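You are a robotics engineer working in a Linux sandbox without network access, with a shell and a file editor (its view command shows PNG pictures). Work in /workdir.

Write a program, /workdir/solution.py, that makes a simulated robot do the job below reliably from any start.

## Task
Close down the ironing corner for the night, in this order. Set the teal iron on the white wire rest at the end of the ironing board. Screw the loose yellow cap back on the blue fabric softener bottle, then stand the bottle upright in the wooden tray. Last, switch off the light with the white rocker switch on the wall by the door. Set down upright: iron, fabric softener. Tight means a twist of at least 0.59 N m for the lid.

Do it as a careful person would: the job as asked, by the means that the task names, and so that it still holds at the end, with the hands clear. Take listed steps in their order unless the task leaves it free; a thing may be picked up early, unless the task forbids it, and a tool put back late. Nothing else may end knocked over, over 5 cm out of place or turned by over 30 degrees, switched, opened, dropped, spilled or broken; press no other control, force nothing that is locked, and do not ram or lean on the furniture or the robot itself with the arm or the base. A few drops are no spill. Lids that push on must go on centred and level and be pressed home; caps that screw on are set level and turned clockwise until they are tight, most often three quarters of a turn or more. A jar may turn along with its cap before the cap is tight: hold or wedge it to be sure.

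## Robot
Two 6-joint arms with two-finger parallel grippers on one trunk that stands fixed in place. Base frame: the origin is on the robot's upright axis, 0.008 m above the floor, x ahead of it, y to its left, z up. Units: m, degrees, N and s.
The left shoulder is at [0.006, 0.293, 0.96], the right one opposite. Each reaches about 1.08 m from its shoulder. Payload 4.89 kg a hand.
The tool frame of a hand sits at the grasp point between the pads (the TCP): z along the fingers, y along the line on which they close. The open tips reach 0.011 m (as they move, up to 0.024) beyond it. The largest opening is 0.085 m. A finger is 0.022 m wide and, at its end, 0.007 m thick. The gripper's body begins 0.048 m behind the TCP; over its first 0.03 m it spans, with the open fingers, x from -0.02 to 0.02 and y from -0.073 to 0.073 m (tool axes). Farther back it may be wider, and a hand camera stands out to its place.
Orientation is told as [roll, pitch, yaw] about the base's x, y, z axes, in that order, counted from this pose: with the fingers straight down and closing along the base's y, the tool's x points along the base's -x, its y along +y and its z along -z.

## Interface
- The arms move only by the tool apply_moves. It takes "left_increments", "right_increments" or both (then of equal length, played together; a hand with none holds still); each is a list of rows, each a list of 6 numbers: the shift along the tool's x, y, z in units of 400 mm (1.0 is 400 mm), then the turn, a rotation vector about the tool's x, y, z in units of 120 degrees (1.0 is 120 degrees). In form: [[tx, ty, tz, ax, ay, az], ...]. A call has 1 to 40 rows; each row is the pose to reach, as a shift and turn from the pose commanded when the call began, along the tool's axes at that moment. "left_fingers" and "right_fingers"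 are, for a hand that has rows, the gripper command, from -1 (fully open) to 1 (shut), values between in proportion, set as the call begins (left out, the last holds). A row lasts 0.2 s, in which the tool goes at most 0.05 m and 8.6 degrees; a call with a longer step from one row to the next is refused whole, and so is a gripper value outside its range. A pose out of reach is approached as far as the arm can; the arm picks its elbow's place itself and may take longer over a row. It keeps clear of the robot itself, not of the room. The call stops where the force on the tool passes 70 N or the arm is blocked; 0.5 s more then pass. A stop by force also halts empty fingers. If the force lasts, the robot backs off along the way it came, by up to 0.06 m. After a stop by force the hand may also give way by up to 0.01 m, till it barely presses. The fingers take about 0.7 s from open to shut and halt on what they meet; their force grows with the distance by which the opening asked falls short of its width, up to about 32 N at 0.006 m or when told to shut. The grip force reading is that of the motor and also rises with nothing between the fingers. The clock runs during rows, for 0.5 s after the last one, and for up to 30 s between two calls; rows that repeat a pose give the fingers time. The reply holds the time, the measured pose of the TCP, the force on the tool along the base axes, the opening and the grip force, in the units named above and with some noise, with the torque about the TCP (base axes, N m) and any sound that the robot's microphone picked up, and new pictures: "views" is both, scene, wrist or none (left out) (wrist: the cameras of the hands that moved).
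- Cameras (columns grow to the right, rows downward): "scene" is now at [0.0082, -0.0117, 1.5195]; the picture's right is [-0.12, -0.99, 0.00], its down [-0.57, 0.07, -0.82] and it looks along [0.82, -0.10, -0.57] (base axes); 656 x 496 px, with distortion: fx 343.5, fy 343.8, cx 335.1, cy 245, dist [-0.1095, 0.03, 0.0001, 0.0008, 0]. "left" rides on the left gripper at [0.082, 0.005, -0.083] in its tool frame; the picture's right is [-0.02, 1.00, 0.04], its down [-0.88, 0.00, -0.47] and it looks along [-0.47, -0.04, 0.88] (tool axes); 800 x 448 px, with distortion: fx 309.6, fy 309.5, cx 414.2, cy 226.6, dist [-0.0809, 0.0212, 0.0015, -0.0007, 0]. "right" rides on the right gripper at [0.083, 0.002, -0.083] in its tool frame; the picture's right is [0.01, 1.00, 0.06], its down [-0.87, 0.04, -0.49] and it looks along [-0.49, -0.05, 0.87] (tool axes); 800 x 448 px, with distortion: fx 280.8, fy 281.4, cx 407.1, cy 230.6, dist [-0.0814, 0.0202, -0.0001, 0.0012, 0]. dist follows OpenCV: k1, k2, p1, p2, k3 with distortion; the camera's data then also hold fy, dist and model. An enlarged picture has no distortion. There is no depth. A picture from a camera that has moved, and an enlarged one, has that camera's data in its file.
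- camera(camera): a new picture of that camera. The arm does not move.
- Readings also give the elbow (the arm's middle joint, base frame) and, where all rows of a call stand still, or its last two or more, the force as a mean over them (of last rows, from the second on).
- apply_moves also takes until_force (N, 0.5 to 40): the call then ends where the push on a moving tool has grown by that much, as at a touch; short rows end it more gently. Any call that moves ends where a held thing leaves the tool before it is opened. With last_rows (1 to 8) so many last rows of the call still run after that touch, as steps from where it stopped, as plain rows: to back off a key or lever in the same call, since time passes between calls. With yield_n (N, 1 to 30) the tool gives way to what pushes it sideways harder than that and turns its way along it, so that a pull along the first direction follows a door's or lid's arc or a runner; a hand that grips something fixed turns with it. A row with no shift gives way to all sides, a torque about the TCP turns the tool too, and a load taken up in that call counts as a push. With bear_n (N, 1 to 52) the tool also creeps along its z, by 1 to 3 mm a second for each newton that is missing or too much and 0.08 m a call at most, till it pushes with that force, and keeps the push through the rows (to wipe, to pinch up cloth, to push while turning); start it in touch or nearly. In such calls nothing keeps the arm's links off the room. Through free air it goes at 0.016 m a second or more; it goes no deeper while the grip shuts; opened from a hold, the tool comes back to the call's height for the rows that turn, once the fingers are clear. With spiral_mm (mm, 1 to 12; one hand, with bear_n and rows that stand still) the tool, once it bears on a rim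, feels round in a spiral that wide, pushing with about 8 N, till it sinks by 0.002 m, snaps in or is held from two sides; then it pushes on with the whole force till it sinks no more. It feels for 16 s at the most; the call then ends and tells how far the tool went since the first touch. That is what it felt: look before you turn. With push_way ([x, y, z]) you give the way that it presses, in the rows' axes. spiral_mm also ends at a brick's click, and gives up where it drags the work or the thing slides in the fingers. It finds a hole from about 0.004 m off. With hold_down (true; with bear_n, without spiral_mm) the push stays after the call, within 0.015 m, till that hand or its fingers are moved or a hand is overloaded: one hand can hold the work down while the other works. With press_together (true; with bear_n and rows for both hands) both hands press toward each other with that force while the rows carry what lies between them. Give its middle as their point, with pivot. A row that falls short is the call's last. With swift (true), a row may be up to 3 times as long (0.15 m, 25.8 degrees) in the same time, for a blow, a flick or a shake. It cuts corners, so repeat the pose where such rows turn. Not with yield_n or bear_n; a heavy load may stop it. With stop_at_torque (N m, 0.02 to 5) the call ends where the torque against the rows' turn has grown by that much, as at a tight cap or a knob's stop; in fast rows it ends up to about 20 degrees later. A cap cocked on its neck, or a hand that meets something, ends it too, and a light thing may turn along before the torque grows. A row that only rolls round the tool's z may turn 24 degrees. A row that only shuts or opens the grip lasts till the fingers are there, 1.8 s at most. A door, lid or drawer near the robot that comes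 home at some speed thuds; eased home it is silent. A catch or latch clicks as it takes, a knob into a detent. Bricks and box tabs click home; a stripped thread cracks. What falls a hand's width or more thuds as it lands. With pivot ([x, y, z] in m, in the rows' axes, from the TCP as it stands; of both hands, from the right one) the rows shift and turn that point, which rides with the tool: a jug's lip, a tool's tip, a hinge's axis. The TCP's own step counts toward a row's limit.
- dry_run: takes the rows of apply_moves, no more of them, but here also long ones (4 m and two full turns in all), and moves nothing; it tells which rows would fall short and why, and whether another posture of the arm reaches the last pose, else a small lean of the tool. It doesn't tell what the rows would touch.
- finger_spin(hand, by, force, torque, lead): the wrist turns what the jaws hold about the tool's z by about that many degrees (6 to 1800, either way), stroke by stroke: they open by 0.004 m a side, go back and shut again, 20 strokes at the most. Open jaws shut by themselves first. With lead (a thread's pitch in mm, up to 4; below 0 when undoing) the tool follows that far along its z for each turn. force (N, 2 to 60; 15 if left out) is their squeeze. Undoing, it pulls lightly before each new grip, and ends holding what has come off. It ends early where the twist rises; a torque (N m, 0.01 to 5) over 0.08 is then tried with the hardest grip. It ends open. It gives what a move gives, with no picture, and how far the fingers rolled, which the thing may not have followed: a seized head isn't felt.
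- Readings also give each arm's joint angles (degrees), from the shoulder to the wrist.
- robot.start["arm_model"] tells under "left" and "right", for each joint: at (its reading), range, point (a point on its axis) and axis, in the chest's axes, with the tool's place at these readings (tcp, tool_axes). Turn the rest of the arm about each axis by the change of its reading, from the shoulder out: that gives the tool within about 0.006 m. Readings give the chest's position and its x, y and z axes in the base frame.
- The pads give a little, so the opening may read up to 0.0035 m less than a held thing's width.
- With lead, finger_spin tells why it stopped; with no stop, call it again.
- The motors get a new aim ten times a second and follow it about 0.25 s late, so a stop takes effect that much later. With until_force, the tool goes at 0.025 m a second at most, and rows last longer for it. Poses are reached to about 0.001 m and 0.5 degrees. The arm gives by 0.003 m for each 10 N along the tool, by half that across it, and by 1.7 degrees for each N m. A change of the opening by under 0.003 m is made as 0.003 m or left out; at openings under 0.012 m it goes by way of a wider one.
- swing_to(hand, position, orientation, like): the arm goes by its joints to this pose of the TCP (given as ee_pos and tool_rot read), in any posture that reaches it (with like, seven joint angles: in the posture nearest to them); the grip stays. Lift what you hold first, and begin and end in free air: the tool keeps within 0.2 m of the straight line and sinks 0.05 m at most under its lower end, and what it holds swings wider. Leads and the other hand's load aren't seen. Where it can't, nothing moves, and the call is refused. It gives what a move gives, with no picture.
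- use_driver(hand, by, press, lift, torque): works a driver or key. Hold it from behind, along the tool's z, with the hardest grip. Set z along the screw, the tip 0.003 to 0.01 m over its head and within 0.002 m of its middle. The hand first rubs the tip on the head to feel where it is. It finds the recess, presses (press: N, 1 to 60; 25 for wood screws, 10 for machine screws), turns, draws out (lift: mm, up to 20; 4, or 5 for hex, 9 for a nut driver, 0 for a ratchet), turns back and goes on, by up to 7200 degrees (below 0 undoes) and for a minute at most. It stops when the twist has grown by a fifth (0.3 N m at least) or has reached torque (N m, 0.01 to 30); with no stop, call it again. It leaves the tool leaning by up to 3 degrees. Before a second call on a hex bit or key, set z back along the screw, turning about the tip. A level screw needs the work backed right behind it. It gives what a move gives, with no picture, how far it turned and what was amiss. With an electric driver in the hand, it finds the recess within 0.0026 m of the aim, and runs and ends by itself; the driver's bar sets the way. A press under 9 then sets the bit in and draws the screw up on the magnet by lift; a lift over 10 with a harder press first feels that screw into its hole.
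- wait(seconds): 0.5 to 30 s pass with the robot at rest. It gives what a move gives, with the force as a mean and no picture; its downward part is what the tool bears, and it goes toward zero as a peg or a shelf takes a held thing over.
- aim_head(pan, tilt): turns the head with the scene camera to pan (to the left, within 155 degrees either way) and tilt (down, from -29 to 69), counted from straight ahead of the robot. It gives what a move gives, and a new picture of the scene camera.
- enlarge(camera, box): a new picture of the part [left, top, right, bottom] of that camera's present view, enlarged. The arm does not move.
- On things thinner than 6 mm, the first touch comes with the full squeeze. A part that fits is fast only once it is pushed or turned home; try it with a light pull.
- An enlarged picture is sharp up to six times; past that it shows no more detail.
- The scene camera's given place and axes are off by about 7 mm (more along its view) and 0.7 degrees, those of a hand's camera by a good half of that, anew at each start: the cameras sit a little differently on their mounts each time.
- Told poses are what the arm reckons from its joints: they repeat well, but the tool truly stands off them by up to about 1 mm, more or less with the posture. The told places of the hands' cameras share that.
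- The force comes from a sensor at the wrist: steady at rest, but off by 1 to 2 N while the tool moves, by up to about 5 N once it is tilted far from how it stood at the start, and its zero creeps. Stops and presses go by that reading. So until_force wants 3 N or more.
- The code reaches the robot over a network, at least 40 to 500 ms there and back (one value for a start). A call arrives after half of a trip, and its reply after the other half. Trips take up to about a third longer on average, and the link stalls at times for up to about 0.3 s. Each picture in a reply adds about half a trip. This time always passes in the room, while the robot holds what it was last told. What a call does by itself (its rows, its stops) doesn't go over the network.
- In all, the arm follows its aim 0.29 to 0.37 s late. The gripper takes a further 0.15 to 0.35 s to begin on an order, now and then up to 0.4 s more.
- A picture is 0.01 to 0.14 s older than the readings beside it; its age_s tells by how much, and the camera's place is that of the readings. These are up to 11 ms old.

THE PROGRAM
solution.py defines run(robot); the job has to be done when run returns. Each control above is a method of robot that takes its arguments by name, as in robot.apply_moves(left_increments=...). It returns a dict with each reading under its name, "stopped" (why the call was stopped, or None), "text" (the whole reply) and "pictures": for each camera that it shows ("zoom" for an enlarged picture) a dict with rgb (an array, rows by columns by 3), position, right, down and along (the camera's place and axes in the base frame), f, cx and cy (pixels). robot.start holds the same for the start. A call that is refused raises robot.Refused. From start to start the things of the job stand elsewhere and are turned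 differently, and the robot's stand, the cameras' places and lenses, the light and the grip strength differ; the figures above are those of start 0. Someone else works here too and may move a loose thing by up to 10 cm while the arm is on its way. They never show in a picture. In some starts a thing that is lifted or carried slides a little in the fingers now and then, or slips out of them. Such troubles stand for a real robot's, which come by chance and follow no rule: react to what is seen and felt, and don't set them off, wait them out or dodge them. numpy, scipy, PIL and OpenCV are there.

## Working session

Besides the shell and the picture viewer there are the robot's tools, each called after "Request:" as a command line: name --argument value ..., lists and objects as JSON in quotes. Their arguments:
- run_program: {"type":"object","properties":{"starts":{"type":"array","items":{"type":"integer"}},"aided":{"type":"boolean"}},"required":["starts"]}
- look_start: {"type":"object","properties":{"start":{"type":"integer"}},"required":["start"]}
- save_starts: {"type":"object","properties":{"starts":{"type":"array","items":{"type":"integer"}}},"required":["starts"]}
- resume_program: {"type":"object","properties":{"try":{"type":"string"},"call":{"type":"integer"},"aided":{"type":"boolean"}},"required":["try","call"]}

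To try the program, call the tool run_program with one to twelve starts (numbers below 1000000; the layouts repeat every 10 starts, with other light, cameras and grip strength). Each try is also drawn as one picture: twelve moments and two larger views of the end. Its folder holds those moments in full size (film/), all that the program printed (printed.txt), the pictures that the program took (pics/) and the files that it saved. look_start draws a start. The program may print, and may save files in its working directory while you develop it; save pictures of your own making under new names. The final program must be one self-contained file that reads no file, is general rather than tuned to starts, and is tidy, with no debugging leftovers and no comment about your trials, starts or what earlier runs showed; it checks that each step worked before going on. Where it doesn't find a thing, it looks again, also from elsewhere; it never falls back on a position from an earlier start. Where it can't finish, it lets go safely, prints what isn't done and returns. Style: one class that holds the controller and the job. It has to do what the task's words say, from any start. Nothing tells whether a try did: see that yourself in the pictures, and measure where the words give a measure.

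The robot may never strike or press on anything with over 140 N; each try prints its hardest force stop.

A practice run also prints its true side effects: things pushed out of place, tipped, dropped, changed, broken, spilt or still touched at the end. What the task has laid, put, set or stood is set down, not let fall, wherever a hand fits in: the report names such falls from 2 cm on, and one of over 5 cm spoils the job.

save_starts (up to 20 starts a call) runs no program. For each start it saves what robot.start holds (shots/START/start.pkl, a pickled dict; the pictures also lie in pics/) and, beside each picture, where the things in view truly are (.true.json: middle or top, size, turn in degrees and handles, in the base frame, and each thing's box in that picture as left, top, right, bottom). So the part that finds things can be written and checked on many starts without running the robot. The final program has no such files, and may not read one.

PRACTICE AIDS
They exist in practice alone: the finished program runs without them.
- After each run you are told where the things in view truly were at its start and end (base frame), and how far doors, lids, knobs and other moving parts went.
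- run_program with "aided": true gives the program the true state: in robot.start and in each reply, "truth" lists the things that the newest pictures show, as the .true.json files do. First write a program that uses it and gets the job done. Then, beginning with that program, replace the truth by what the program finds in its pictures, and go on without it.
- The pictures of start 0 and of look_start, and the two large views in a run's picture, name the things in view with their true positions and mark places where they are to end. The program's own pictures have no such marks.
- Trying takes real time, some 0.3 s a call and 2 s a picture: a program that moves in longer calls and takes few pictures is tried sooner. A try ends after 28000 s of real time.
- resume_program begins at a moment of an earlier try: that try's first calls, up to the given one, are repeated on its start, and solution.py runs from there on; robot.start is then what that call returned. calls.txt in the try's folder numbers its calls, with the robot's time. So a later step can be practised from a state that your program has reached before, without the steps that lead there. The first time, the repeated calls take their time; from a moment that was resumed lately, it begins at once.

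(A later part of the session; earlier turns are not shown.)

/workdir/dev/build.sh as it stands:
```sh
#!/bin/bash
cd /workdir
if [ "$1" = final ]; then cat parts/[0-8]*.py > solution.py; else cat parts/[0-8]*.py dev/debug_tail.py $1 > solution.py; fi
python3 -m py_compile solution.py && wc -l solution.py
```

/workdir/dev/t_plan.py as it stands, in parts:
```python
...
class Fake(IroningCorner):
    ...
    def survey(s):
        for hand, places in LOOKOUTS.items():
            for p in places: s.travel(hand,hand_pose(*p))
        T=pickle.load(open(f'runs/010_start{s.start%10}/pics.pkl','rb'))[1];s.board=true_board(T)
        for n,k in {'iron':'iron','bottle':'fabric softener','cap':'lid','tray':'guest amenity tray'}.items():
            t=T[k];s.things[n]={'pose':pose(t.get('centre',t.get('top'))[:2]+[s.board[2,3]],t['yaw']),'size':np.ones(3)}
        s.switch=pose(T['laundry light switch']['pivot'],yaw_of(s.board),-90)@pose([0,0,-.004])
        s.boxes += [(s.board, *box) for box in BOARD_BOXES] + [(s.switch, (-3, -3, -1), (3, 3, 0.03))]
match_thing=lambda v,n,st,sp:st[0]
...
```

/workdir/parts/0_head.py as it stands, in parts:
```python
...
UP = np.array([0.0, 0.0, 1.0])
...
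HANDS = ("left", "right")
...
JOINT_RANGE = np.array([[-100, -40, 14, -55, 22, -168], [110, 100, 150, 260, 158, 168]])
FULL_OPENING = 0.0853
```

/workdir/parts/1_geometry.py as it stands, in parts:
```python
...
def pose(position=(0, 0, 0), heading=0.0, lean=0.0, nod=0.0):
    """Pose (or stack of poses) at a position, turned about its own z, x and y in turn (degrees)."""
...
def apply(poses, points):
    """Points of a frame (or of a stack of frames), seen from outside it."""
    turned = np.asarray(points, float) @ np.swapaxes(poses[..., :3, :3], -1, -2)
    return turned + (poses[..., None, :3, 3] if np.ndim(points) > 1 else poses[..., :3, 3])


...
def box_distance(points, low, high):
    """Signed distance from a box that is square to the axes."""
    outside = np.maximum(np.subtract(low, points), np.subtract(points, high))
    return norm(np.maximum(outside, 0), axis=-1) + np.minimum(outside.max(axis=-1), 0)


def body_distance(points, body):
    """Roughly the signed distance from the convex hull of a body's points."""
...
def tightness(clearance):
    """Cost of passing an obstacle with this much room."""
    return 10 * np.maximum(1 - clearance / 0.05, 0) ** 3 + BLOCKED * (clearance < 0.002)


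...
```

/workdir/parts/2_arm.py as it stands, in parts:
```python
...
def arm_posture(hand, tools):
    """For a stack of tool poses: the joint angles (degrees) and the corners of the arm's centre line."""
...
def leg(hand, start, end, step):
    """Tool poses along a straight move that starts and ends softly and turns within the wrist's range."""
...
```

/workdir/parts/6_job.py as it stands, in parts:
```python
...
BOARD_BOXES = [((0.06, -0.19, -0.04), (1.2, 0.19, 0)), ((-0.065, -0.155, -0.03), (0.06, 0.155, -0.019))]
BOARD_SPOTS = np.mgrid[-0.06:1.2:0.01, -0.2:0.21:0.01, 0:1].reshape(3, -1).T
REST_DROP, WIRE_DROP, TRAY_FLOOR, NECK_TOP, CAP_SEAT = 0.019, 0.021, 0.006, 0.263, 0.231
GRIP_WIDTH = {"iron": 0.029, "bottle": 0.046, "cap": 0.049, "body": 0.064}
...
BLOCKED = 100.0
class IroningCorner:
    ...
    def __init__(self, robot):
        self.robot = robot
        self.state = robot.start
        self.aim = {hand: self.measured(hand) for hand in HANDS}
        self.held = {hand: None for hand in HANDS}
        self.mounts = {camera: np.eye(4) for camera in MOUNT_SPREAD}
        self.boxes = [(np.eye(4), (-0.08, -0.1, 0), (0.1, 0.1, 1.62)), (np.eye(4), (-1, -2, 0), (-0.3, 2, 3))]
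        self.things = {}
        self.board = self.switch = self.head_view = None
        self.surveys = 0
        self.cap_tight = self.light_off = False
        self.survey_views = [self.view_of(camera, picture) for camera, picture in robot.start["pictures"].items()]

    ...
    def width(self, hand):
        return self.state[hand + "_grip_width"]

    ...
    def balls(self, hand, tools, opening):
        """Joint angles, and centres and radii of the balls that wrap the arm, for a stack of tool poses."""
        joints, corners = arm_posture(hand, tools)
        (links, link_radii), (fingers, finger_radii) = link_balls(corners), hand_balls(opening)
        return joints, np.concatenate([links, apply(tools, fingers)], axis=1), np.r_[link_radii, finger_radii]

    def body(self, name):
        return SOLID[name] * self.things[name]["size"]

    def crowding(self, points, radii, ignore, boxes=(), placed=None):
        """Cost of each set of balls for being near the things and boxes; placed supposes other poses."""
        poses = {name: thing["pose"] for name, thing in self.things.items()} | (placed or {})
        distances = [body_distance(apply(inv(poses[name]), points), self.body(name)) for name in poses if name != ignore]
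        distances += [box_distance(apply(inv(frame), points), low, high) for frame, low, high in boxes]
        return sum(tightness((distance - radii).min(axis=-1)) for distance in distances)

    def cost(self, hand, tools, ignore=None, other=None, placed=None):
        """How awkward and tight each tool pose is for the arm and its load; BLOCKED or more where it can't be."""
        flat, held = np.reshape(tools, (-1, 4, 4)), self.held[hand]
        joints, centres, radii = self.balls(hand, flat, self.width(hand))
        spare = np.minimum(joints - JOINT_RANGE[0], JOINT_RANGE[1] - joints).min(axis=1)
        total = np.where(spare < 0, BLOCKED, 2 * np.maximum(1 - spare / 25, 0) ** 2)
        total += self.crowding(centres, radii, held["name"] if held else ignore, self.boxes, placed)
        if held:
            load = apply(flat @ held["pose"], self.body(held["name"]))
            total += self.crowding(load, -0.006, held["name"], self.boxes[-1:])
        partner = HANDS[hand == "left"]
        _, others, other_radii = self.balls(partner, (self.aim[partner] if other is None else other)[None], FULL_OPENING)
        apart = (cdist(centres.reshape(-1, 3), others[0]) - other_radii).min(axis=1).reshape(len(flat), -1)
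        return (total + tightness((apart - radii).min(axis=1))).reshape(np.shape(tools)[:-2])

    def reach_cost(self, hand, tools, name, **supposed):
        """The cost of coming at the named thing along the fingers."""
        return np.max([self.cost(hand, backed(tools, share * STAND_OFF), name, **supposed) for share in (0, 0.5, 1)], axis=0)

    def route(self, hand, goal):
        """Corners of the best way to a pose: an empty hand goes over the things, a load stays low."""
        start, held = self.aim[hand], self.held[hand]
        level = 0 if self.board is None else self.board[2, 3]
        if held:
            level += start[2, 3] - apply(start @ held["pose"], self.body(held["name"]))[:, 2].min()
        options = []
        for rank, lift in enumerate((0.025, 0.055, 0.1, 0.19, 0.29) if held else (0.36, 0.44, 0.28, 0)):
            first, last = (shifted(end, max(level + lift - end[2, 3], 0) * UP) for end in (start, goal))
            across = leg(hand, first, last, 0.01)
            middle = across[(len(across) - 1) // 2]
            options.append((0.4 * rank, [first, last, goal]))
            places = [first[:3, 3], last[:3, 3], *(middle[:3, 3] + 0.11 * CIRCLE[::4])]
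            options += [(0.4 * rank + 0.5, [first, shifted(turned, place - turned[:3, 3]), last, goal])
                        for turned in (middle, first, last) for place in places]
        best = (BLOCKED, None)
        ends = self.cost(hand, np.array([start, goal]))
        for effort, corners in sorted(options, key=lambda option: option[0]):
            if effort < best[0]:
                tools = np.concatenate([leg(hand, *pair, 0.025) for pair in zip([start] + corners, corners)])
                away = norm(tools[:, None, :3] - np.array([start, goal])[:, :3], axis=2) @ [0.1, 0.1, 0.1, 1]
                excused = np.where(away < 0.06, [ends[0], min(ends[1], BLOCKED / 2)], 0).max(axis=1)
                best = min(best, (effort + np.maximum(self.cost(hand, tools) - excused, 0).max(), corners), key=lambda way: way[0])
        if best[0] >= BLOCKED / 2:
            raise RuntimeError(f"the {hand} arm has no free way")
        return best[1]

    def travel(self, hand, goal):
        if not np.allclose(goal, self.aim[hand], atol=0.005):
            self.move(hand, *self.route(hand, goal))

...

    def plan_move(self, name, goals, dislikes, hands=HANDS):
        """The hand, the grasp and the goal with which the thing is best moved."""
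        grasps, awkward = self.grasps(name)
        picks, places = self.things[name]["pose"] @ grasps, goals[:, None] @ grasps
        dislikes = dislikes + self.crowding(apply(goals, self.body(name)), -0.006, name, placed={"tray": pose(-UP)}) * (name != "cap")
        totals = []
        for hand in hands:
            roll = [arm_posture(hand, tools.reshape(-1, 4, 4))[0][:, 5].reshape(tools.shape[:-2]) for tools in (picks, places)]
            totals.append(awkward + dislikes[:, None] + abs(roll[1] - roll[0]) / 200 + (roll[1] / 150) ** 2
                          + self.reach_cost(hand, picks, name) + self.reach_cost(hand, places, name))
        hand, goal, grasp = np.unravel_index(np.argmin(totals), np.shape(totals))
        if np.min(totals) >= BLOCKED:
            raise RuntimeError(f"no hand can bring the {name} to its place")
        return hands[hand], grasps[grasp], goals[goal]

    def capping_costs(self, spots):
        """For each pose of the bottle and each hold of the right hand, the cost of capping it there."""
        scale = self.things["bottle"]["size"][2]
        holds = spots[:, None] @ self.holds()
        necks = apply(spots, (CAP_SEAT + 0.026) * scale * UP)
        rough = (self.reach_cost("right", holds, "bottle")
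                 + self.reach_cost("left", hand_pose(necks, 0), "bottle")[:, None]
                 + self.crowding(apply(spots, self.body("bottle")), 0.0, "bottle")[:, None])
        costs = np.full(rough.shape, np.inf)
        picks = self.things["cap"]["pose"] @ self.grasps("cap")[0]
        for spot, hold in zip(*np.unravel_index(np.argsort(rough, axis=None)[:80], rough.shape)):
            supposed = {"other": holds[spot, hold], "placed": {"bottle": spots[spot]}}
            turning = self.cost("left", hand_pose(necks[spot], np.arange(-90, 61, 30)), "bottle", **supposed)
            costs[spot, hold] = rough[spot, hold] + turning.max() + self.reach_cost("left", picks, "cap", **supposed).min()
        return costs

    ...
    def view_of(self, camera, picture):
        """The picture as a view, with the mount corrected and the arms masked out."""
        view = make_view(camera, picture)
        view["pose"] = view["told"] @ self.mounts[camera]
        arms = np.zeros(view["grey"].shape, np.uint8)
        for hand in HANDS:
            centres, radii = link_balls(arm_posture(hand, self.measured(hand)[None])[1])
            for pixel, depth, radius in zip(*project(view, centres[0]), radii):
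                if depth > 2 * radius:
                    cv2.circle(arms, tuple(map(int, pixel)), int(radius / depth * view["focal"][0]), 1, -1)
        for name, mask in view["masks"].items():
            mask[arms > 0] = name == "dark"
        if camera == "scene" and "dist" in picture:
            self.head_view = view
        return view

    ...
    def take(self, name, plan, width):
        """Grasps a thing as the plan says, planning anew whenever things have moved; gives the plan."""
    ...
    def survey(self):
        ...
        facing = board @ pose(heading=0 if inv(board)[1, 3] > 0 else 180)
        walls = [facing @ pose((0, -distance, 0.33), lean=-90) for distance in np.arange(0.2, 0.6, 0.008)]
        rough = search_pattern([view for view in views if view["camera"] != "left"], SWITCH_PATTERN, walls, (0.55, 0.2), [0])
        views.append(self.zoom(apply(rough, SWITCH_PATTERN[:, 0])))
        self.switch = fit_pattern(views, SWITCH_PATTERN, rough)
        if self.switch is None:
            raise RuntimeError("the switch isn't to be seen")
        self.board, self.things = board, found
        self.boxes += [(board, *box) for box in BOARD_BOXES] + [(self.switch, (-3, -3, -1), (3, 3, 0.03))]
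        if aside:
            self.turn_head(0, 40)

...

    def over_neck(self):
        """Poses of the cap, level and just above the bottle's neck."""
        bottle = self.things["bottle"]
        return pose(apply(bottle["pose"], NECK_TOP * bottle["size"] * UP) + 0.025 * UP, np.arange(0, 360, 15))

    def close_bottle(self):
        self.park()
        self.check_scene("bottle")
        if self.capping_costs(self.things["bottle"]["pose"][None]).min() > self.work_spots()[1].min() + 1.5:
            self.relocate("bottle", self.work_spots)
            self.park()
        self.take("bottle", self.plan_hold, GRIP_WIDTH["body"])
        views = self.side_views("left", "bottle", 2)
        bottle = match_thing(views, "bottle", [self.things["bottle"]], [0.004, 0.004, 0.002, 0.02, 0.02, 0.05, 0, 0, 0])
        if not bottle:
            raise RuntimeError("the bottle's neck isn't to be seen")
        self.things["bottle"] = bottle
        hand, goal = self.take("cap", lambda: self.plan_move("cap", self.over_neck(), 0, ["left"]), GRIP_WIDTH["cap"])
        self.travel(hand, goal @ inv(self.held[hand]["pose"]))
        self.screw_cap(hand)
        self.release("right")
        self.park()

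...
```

```bash
cd /workdir && python3 - <<'E'
s=open('parts/6_job.py').read()
i=s.index('    def crowding(');j=s.index('    def reach_cost(')
s=s[:i]+'''    def crowding(self, points, radii, ignore, boxes=(), placed=None):
        """For each thing and box, the cost of each set of balls being near it; placed supposes other poses."""
        poses = {name: thing["pose"] for name, thing in self.things.items()} | (placed or {})
        distances = [body_distance(apply(inv(poses[name]), points), self.body(name)) for name in poses if name not in ignore]
        distances += [box_distance(apply(inv(frame), points), low, high) for frame, low, high in boxes]
        return [tightness((distance - radii).min(axis=-1)) for distance in distances]

    def troubles(self, hand, tools, ignore=None, other=None, placed=None):
        """What each tool pose costs, a row for the arm's posture and for each obstacle to the arm or its load."""
        held = self.held[hand]
        joints, centres, radii = self.balls(hand, tools, self.width(hand))
        spare = np.minimum(joints - JOINT_RANGE[0], JOINT_RANGE[1] - joints).min(axis=1)
        rows = [2 * np.maximum(1 - spare / 25, 0) ** 2 + BLOCKED * (spare < 0)]
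        rows += self.crowding(centres, radii, [held["name"] if held else ignore], self.boxes + self.walls, placed)
        if held:
            load = apply(tools @ held["pose"], self.body(held["name"]))
            rows += self.crowding(load, -0.004, [held["name"]], self.walls)
        partner = HANDS[hand == "left"]
        _, others, other_radii = self.balls(partner, (self.aim[partner] if other is None else other)[None], FULL_OPENING)
        apart = (cdist(centres.reshape(-1, 3), others[0]) - other_radii).min(axis=1).reshape(len(tools), -1)
        return np.array(rows + [tightness((apart - radii).min(axis=1))])

    def cost(self, hand, tools, ignore=None, **supposed):
        """How awkward and tight each tool pose is; BLOCKED or more where it can't be."""
        return self.troubles(hand, tools.reshape(-1, 4, 4), ignore, **supposed).sum(axis=0).reshape(tools.shape[:-2])

'''+s[j:]
i=s.index('        best = (BLOCKED, None)');j=s.index('    def travel(')
s=s[:i]+'''        ends = np.array([start, goal])
        at_ends = np.minimum(self.troubles(hand, ends), [np.inf, BLOCKED / 5])
        lowest, best = BLOCKED / 2, None
        for effort, corners in sorted(options, key=lambda option: option[0]):
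            if effort < lowest:
                tools = np.concatenate([leg(hand, *pair, 0.02) for pair in zip([start] + corners, corners)])
                excused = (at_ends[:, None] * (cdist(tools[:, :3, 3], ends[:, :3, 3]) < 0.06)).max(axis=2)
                effort += np.maximum(self.troubles(hand, tools) - excused, 0).sum(axis=0).max()
                if effort < lowest:
                    lowest, best = effort, corners
        if best is None:
            raise RuntimeError(f"the {hand} arm has no free way")
        return best

'''+s[j:]
s=s.replace('''    def plan_move(self, name, goals, dislikes, hands=HANDS):''','''    def plan_move(self, name, goals, dislikes):''')
s=s.replace('''self.crowding(apply(goals, self.body(name)), -0.006, name, placed={"tray": pose(-UP)}) * (name != "cap")''','''sum(self.crowding(apply(goals, self.body(name)), -0.004, [name, "tray"], self.walls))''')
s=s.replace('for hand in hands:','for hand in HANDS:').replace('return hands[hand]','return HANDS[hand]')
s=s.replace('''self.crowding(apply(spots, self.body("bottle")), 0.0, "bottle")[:, None]''','''sum(self.crowding(apply(spots, self.body("bottle")), -0.004, ["bottle"]))[:, None]''')
s=s.replace('''        self.boxes = [(np.eye(4), (-0.08, -0.1, 0), (0.1, 0.1, 1.62)), (np.eye(4), (-1, -2, 0), (-0.3, 2, 3))]
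''','''        self.boxes = [(np.eye(4), (-0.08, -0.1, 0), (0.1, 0.1, 1.62))]
        self.walls = [(np.eye(4), (-1, -2, 0), (-0.35, 2, 3))]
''')
s=s.replace('''        self.boxes += [(board, *box) for box in BOARD_BOXES] + [(self.switch, (-3, -3, -1), (3, 3, 0.03))]
''','''        self.boxes += [(board, *box) for box in BOARD_BOXES]
        self.walls += [(self.switch, *box) for box in WALL_BOXES]
''')
s=s.replace('''BOARD_SPOTS =''','''WALL_BOXES = [((-3, -3, -1), (3, 3, 0.003)), ((-3, -3, -1), (-0.1, 3, 0.025)), ((-3, 0.2, -1), (-0.22, 0.36, 0.08))]
BOARD_SPOTS =''')
i=s.index('    def over_neck(');j=s.index('    def close_bottle(')
s=s[:i]+'''    def plan_cap(self):
        grasps = self.grasps("cap")[0]
        picks = self.things["cap"]["pose"] @ grasps
        costs = self.reach_cost("left", picks, "cap") + (arm_posture("left", picks)[0][:, 5] / 150) ** 2
        if costs.min() >= BLOCKED:
            raise RuntimeError("the left hand doesn't get at the cap")
        return "left", grasps[costs.argmin()], None

'''+s[j:]
s=s.replace('''        hand, goal = self.take("cap", lambda: self.plan_move("cap", self.over_neck(), 0, ["left"]), GRIP_WIDTH["cap"])
        self.travel(hand, goal @ inv(self.held[hand]["pose"]))
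''','''        hand, _ = self.take("cap", self.plan_cap, GRIP_WIDTH["cap"])
        over = apply(bottle["pose"], NECK_TOP * bottle["size"] * UP) + 0.025 * UP
        tools = pose(over, np.arange(0, 360, 15)) @ inv(self.held[hand]["pose"])
        self.travel(hand, tools[np.argmin(self.cost(hand, tools) + (arm_posture(hand, tools)[0][:, 5] / 100) ** 2)])
''')
open('parts/6_job.py','w').write(s)
s=open('dev/t_plan.py').read()
s=s.replace(" + [(s.switch, (-3, -3, -1), (3, 3, 0.03))]",";s.walls += [(s.switch, *box) for box in WALL_BOXES]")
open('dev/t_plan.py','w').write(s)
E
python3 dev/t_plan.py 0 1 2 3 4 5 6 7 8 9 | grep -v "closed down\|rows"; dev/build.sh
```

```text
0
   iron right [-86.   0. 165.] from [ 0.16 -0.07] (array([-0.01,  0.  , -0.02]), -90) 0.1s
   bottle left [-82.   0. 160.] from [ 0.45 -0.02] (array([0.15, 0.07, 0.  ]), 150) 1.8s
      route left True 4 [0. 0.] 0.0 0.0s
   bottle right [-30.   0. 120.] from [0.15 0.07] None 0.1s
   cap left [-60.   0. 180.] from [0.34 0.1 ] None 0.0s
      route left True 3 [5.3  1.92] 5.3 1.1s
   bottle left [-105.    0.  140.] from [0.15 0.07] (array([0.66, 0.06, 0.01]), -126) 0.5s
      route left True 3 [0.   6.81] 6.8 0.3s
1
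   iron left [-105.    0.  180.] from [0.11 0.04] (array([-0.01,  0.  , -0.02]), 90) 0.1s
   bottle left [-85.   0. 160.] from [ 0.35 -0.09] (array([ 0.36, -0.03,  0.  ]), -165) 1.9s
   bottle right [ 15.   0. 120.] from [ 0.36 -0.03] None 0.1s
   cap left [-45.   0. 180.] from [0.34 0.1 ] None 0.0s
      route left True 3 [5.31 1.92] 5.3 1.1s
   bottle left [-75.   0. 160.] from [ 0.36 -0.03] (array([ 0.6 , -0.03,  0.01]), -137) 0.4s
      route left True 3 [0.   6.81] 6.8 0.2s
2
   iron left [-105.    0.  180.] from [0.16 0.06] (array([-0.01,  0.  , -0.02]), -90) 0.1s
   bottle left [-33.   0. 160.] from [ 0.31 -0.05] (array([ 0.36, -0.03,  0.  ]), -150) 1.9s
   bottle right [ 30.   0. 120.] from [ 0.36 -0.03] None 0.1s
   cap left [-45.   0. 180.] from [0.34 0.1 ] None 0.0s
      route left True 4 [5.3  1.92] 5.3 1.1s
   bottle left [-120.    0.  160.] from [ 0.36 -0.03] (array([0.61, 0.04, 0.01]), -66) 0.4s
      route left True 3 [0.   6.81] 6.8 0.2s
3
   iron right [-85.   0. 180.] from [0.13 0.03] (array([-0.01, -0.  , -0.02]), 90) 0.1s
   bottle left [-12.   0. 160.] from [ 0.33 -0.01] (array([0.15, 0.07, 0.  ]), 105) 1.8s
      route right False 4 [0.   0.92] 0.9 0.4s
   bottle right [-75.   0. 120.] from [0.15 0.07] None 0.4s
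   cap left [-60.   0. 180.] from [0.34 0.1 ] None 0.2s
      route left True 3 [5.3  1.93] 5.3 0.8s
      route right False 4 [0.92 0.  ] 0.9 0.4s
   bottle left [-30.   0. 160.] from [0.15 0.07] (array([0.58, 0.07, 0.01]), 86) 0.4s
      route left True 3 [0.   6.81] 6.8 0.2s
4
   iron left [-16.   0. 180.] from [ 0.2  -0.11] (array([-0.01,  0.  , -0.02]), 90) 0.3s
   bottle left [ 32.   0. 160.] from [0.49 0.12] (array([0.22, 0.07, 0.  ]), -135) 1.9s
   bottle right [ 45.   0. 120.] from [0.22 0.07] None 0.2s
   cap left [-135.   -0.  180.] from [0.34 0.1 ] None 0.0s
      route left True 4 [6.05 1.92] 6.0 1.1s
   bottle left [-30.   0. 140.] from [0.22 0.07] (array([ 0.53, -0.08,  0.01]), -172) 0.4s
      route left True 3 [0.   6.81] 6.8 0.2s
5
   iron right [-79.   0. 180.] from [0.15 0.02] (array([-0.01, -0.  , -0.02]), -90) 0.1s
   bottle right [-35.   0. 160.] from [ 0.29 -0.15] (array([0.15, 0.1 , 0.  ]), -15) 2.0s
      route right False 4 [0.   0.18] 0.2 0.1s
   bottle right [-15.   0. 120.] from [0.15 0.1 ] None 0.2s
   cap left [-60.   0. 180.] from [0.34 0.1 ] None 0.0s
      route left True 3 [5.3  1.92] 5.3 0.8s
      route right False 4 [0.17 0.  ] 0.2 0.2s
   bottle left [-15.   0. 140.] from [0.15 0.1 ] (array([0.7 , 0.04, 0.01]), -64) 0.5s
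      route left True 3 [0.   6.81] 6.8 0.3s
6
   iron right [-76.   0. 180.] from [0.17 0.  ] (array([-0.01,  0.  , -0.02]), -90) 0.1s
   bottle right [-40.   0. 160.] from [ 0.32 -0.01] (array([0.15, 0.07, 0.  ]), -30) 2.0s
   bottle right [-30.   0. 120.] from [0.15 0.07] None 0.1s
   cap left [-45.   0. 180.] from [0.34 0.1 ] None 0.0s
      route left True 3 [5.3  1.93] 5.3 0.9s
   bottle left [-105.    0.  160.] from [0.15 0.07] (array([0.54, 0.06, 0.01]), 30) 0.5s
      route left True 3 [0.   6.81] 6.8 0.2s
7
      route left False 3 [0.  5.1] 5.1 0.0s
      route left False 3 [5.1 0. ] 5.1 0.0s
   iron left [-92.  12. 180.] from [ 0.18 -0.01] (array([-0.01,  0.  , -0.02]), -90) 0.1s
   bottle left [-11.   0. 160.] from [ 0.29 -0.06] (array([ 0.26, -0.  ,  0.  ]), 15) 1.9s
   bottle right [ 15.   0. 130.] from [ 0.26 -0.  ] None 0.1s
   cap left [-90.   0. 180.] from [0.34 0.1 ] None 0.0s
      route left True 4 [5.48 1.92] 5.5 1.1s
   bottle left [-30.  -0. 140.] from [ 0.26 -0.  ] (array([ 0.61, -0.06,  0.01]), -1) 0.4s
      route left True 3 [0.   6.82] 6.8 0.2s
8
   iron left [-128.    0.  180.] from [ 0.16 -0.04] (array([-0.01,  0.  , -0.02]), 90) 0.1s
   bottle left [-13.   0. 160.] from [ 0.44 -0.04] (array([0.22, 0.  , 0.  ]), -150) 1.8s
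   bottle right [ 30.   0. 130.] from [0.22 0.  ] None 0.1s
   cap left [-90.   0. 180.] from [0.34 0.1 ] None 0.0s
      route left True 4 [5.3  1.92] 5.3 1.1s
   bottle left [-15.   0. 140.] from [0.22 0.  ] (array([0.72, 0.06, 0.01]), 169) 0.4s
      route left True 3 [0.   6.81] 6.8 0.2s
9
   iron right [-101.    0.  180.] from [ 0.19 -0.01] (array([-0.01,  0.  , -0.02]), -90) 0.1s
   bottle right [-29.   0. 160.] from [ 0.32 -0.06] (array([0.18, 0.  , 0.  ]), -60) 1.7s
   bottle right [-60.   0. 130.] from [0.18 0.  ] None 0.1s
   cap left [-45.   0. 180.] from [0.34 0.1 ] None 0.0s
      route left True 3 [5.3  1.92] 5.3 0.8s
   bottle left [-45.   0. 140.] from [0.18 0.  ] (array([ 0.58, -0.1 ,  0.01]), -76) 0.4s
      route left True 3 [0.   6.81] 6.8 0.2s
1090 solution.py
```

Request:
run_program --starts '[2,3]' --aided true

```text
start 2: the program ran to its end; ended at 334 s after 165 calls; force stops 0; side effects: none; picture: runs/013_start2/film.png
truly, at the start (base frame, m): iron middle [0.524, 0.119, 0.955], turned -57.0 degrees; ironing board iron rest top [0.461, -0.038, 0.861], turned 48.0 degrees; fabric softener middle [0.707, 0.156, 1.011], turned -75.0 degrees; guest amenity tray top [0.842, 0.442, 0.886], turned -18.0 degrees; laundry light switch middle [0.663, -0.382, 1.201], turned to 12.0 degrees (shut -12.0, open 12.0); iron heat dial middle [0.532, 0.107, 0.959], turned to 0.0 degrees (shut 0.0, open 270.0)
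truly, at the end (base frame, m): iron middle [0.455, -0.043, 0.937], turned -42.0 degrees; fabric softener middle [0.838, 0.435, 1.018], turned -14.0 degrees; guest amenity tray top [0.842, 0.442, 0.886], turned -18.0 degrees; laundry light switch middle [0.663, -0.382, 1.2], turned to -12.0 degrees (shut -12.0, open 12.0)
truly, parts that move: laundry light switch turns from -12 (shut) to 12 (open) degrees: 12 at the start, -12 to 12 on the way, -12 at the end; iron heat dial turns from 0 (shut) to 270 (open) degrees: 0 at the start, 0 to 0 on the way, 0 at the end; laundry door knob turns from 0 (shut) to 50 (open) degrees: -0 at the start, -0 to -0 on the way, -0 at the end
on [-0.8 -1.2  4.1] -0d m0.93 | bottle [ 1.4 -3.   2.1] -4d m0.92 | tray [-1.9 -5.6  4.3] -1d m0.96
   # 139 287.4 left {'until_force': 8} [0.7258, 0.2027, 1.1287] F [-0.9, 0.6, -0.8] w 0.0848  
   # 140 289.6 left {'left_fingers': 1.0} [0.726, 0.2034, 1.1289] F [-0.1, 1.8, -0.9] w 0.0496  
 > put ['left'] call 140
      TRUE fabric softener [0.728, 0.205, 1.012] -> [0.728, 0.204, 1.111] yaw -101.0 -100.0 tilt 1
      TRUE lid [0.726, 0.205, 1.129] -> [0.726, 0.205, 1.228] yaw 124.0 125.0 tilt 1
      TRUE fabric softener [0.728, 0.204, 1.111] -> [0.839, 0.437, 1.11] yaw -100.0 -14.0 tilt 1
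      TRUE lid [0.726, 0.205, 1.228] -> [0.839, 0.438, 1.227] yaw 125.0 -149.0 tilt 1
      TRUE fabric softener [0.839, 0.437, 1.11] -> [0.839, 0.436, 1.039] yaw -14.0 -14.0 tilt 1
      TRUE lid [0.839, 0.438, 1.227] -> [0.839, 0.438, 1.156] yaw -149.0 -149.0 tilt 1
      TRUE fabric softener [0.839, 0.436, 1.039] -> [0.839, 0.436, 1.018] yaw -14.0 -14.0 tilt 1
      TRUE lid [0.839, 0.438, 1.156] -> [0.839, 0.437, 1.135] yaw -149.0 -149.0 tilt 1
   # 144 301.0 left {'until_force': 10} [0.8402, 0.4379, 1.1354] F [0.6, 0.2, -4.5] w 0.0491 stopped in row 9 (left hand): the force on the tool changed by as much as was asked; the commanded pose now li 
   # 146 303.8 left {'left_fingers': -1.0} [0.8403, 0.4387, 1.1355] F [0.4, 0.1, 0.5] w 0.0848  
   # 149 None right {'camera': 'left'} None F None w None  {'taken': ''}
   # 150 None right {'camera': 'scene', 'box': [140, 127, 422, 385]} None F None w None  {'1.82 times; it has an f, cx and cy of its own': ''}
      #150 iron:0 bottle:7 tray:6 iron [-0.7 -1.2  3.8] -0d m0.89 | bottle [ 2.7 -0.5  3.9] -2d m0.97 | tray [-1.5 -1.5  4.9] -1d m0.93
 > switch_off [] call 150
   # 153 None right {'camera': 'scene', 'box': [139, 128, 422, 385]} None F None w None  {'1.82 times; it has an f, cx and cy of its own': ''}
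   # 154 314.6 right {'right_fingers': 1.0} [0.3199, -0.2186, 1.4604] F [-0.9, 1.0, 0.3] w 0.0  
   # 159 324.5 right {'until_force': 12} [0.6422, -0.3625, 1.1927] F [-2.1, 3.7, 2.8] w 0.0 stopped in row 9 (right hand): the force on the tool changed by as much as was asked; the commanded pose now l {'heard': 'click'}
   # 162 None right {'camera': 'scene', 'box': [139, 128, 422, 385]} None F None w None  {'1.82 times; it has an f, cx and cy of its own': ''}
   # 163 329.0 right {'right_fingers': -1.0} [0.5842, -0.3119, 1.194] F [-1.0, 1.5, 2.7] w 0.0853  
The ironing corner is closed down.
cpu 21 calls 165 pictures 38

start 3: the program ran to its end; ended at 486 s after 298 calls; force stops 0; side effects: none; picture: runs/013_start3/film.png
truly, at the start (base frame, m): iron middle [0.539, -0.089, 0.96], turned 134.0 degrees; ironing board iron rest top [0.453, -0.193, 0.866], turned 39.0 degrees; fabric softener middle [0.719, 0.009, 1.016], turned -138.0 degrees; guest amenity tray top [0.859, 0.22, 0.891], turned -55.0 degrees; laundry light switch middle [0.585, -0.469, 1.206], turned to 12.0 degrees (shut -12.0, open 12.0)
truly, at the end (base frame, m): iron middle [0.447, -0.198, 0.942], turned 128.0 degrees; fabric softener middle [0.521, -0.039, 1.016], turned 143.0 degrees; guest amenity tray top [0.859, 0.22, 0.891], turned -55.0 degrees; laundry light switch middle [0.585, -0.469, 1.206], turned to 12.0 degrees (shut -12.0, open 12.0); iron heat dial middle [0.438, -0.187, 0.945], turned to 0.0 degrees (shut 0.0, open 270.0); lid middle [0.655, 0.097, 0.903], turned 39.0 degrees
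truly, parts that move: laundry light switch turns from -12 (shut) to 12 (open) degrees: 12 at the start, 12 to 12 on the way, 12 at the end; iron heat dial turns from 0 (shut) to 270 (open) degrees: 0 at the start, 0 to 0 on the way, 0 at the end
ra': 'right'} None F None w None  {'taken': ''}
   # 257 None right {'camera': 'scene', 'box': [185, 180, 486, 437]} None F None w None  {'1.84 times; it has an f, cx and cy of its own': ''}
      #257 iron:2 bottle:1 cap:0 tray:1 iron [ 1.7  1.4 -2.6] 1d m0.79 | bottle [ 0.  -0.9  0.9] -0d m0.97 | cap [ 4.  -0.1 -2.5] 0d m0.98 | tray [-2.1 -1.1 -0.2] 0d m0.93
   # 259 424.7 right {'until_force': 8} [0.4834, -0.0105, 1.046] F [-2.0, 1.1, -1.8] w 0.0851  
   # 264 None right {'camera': 'right'} None F None w None  {'taken': ''}
   # 265 None right {'camera': 'scene', 'box': [185, 180, 485, 437]} None F None w None  {'1.84 times; it has an f, cx and cy of its own': ''}
      #265 iron:3 bottle:0 cap:0 tray:2 iron [ 0.6  0.1 -2.9] 0d m0.80 | bottle [-0.1 -0.7  0.6] -0d m0.98 | cap [ 3.9 -0.1 -2.7] 0d m0.98 | tray [-1.  -1.4 -0.9] -0d m0.93
   # 267 434.3 right {'until_force': 8} [0.4849, -0.0124, 1.0443] F [-1.6, 1.4, -1.4] w 0.0851  
   # 272 None right {'camera': 'right'} None F None w None  {'taken': ''}
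   # 273 None right {'camera': 'scene', 'box': [185, 180, 486, 437]} None F None w None  {'1.84 times; it has an f, cx and cy of its own': ''}
      #273 iron:0 bottle:1 cap:0 tray:0 iron [ 0.3  0.2 -2.8] 0d m0.80 | bottle [-0.7 -0.4  0.4] -1d m0.97 | cap [ 3.8 -0.2 -2.8] 0d m0.98 | tray [-1.3 -1.3 -1. ] -0d m0.93
   # 275 444.2 right {'until_force': 8} [0.4891, -0.0159, 1.0411] F [-1.9, 1.4, -1.7] w 0.0851  
   # 276 446.5 right {'right_fingers': 1.0} [0.4887, -0.015, 1.0413] F [-1.5, 1.9, -2.1] w 0.0607  
 > side_views ['left', 'bottle'] call 276
   # 281 None right {'camera': 'left'} None F None w None  {'taken': ''}
   # 285 None right {'camera': 'left'} None F None w None  {'taken': ''}
 > take ['cap'] call 285
   # 290 None right {'camera': 'left'} None F None w None  {'taken': ''}
   # 291 None right {'camera': 'scene', 'box': [185, 180, 486, 438]} None F None w None  {'1.83 times; it has an f, cx and cy of its own': ''}
      #291 iron:1 tray:4 iron [ 0.3  0.6 -2.7] 1d m0.92 | bottle [-14.   -1.3  -4. ] 8d m0.80 | cap [ 3.8 -0.2 -2.8] 0d m0.98 | tray [-3.2 -1.2 -1. ] -1d m0.97
Trying to screw the cap on the bottle: the cap isn't to be seen.
 > let_go [] call 291
   # 294 478.6 right {'right_fingers': -1.0} [0.4886, -0.015, 1.0413] F [-1.8, 1.0, -1.7] w 0.0851  
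While clearing the right hand: the right arm stopped (it fell short).
Not done: screw the cap on the bottle; stand the bottle in the tray; switch off the light.
cpu 39 calls 298 pictures 72
```

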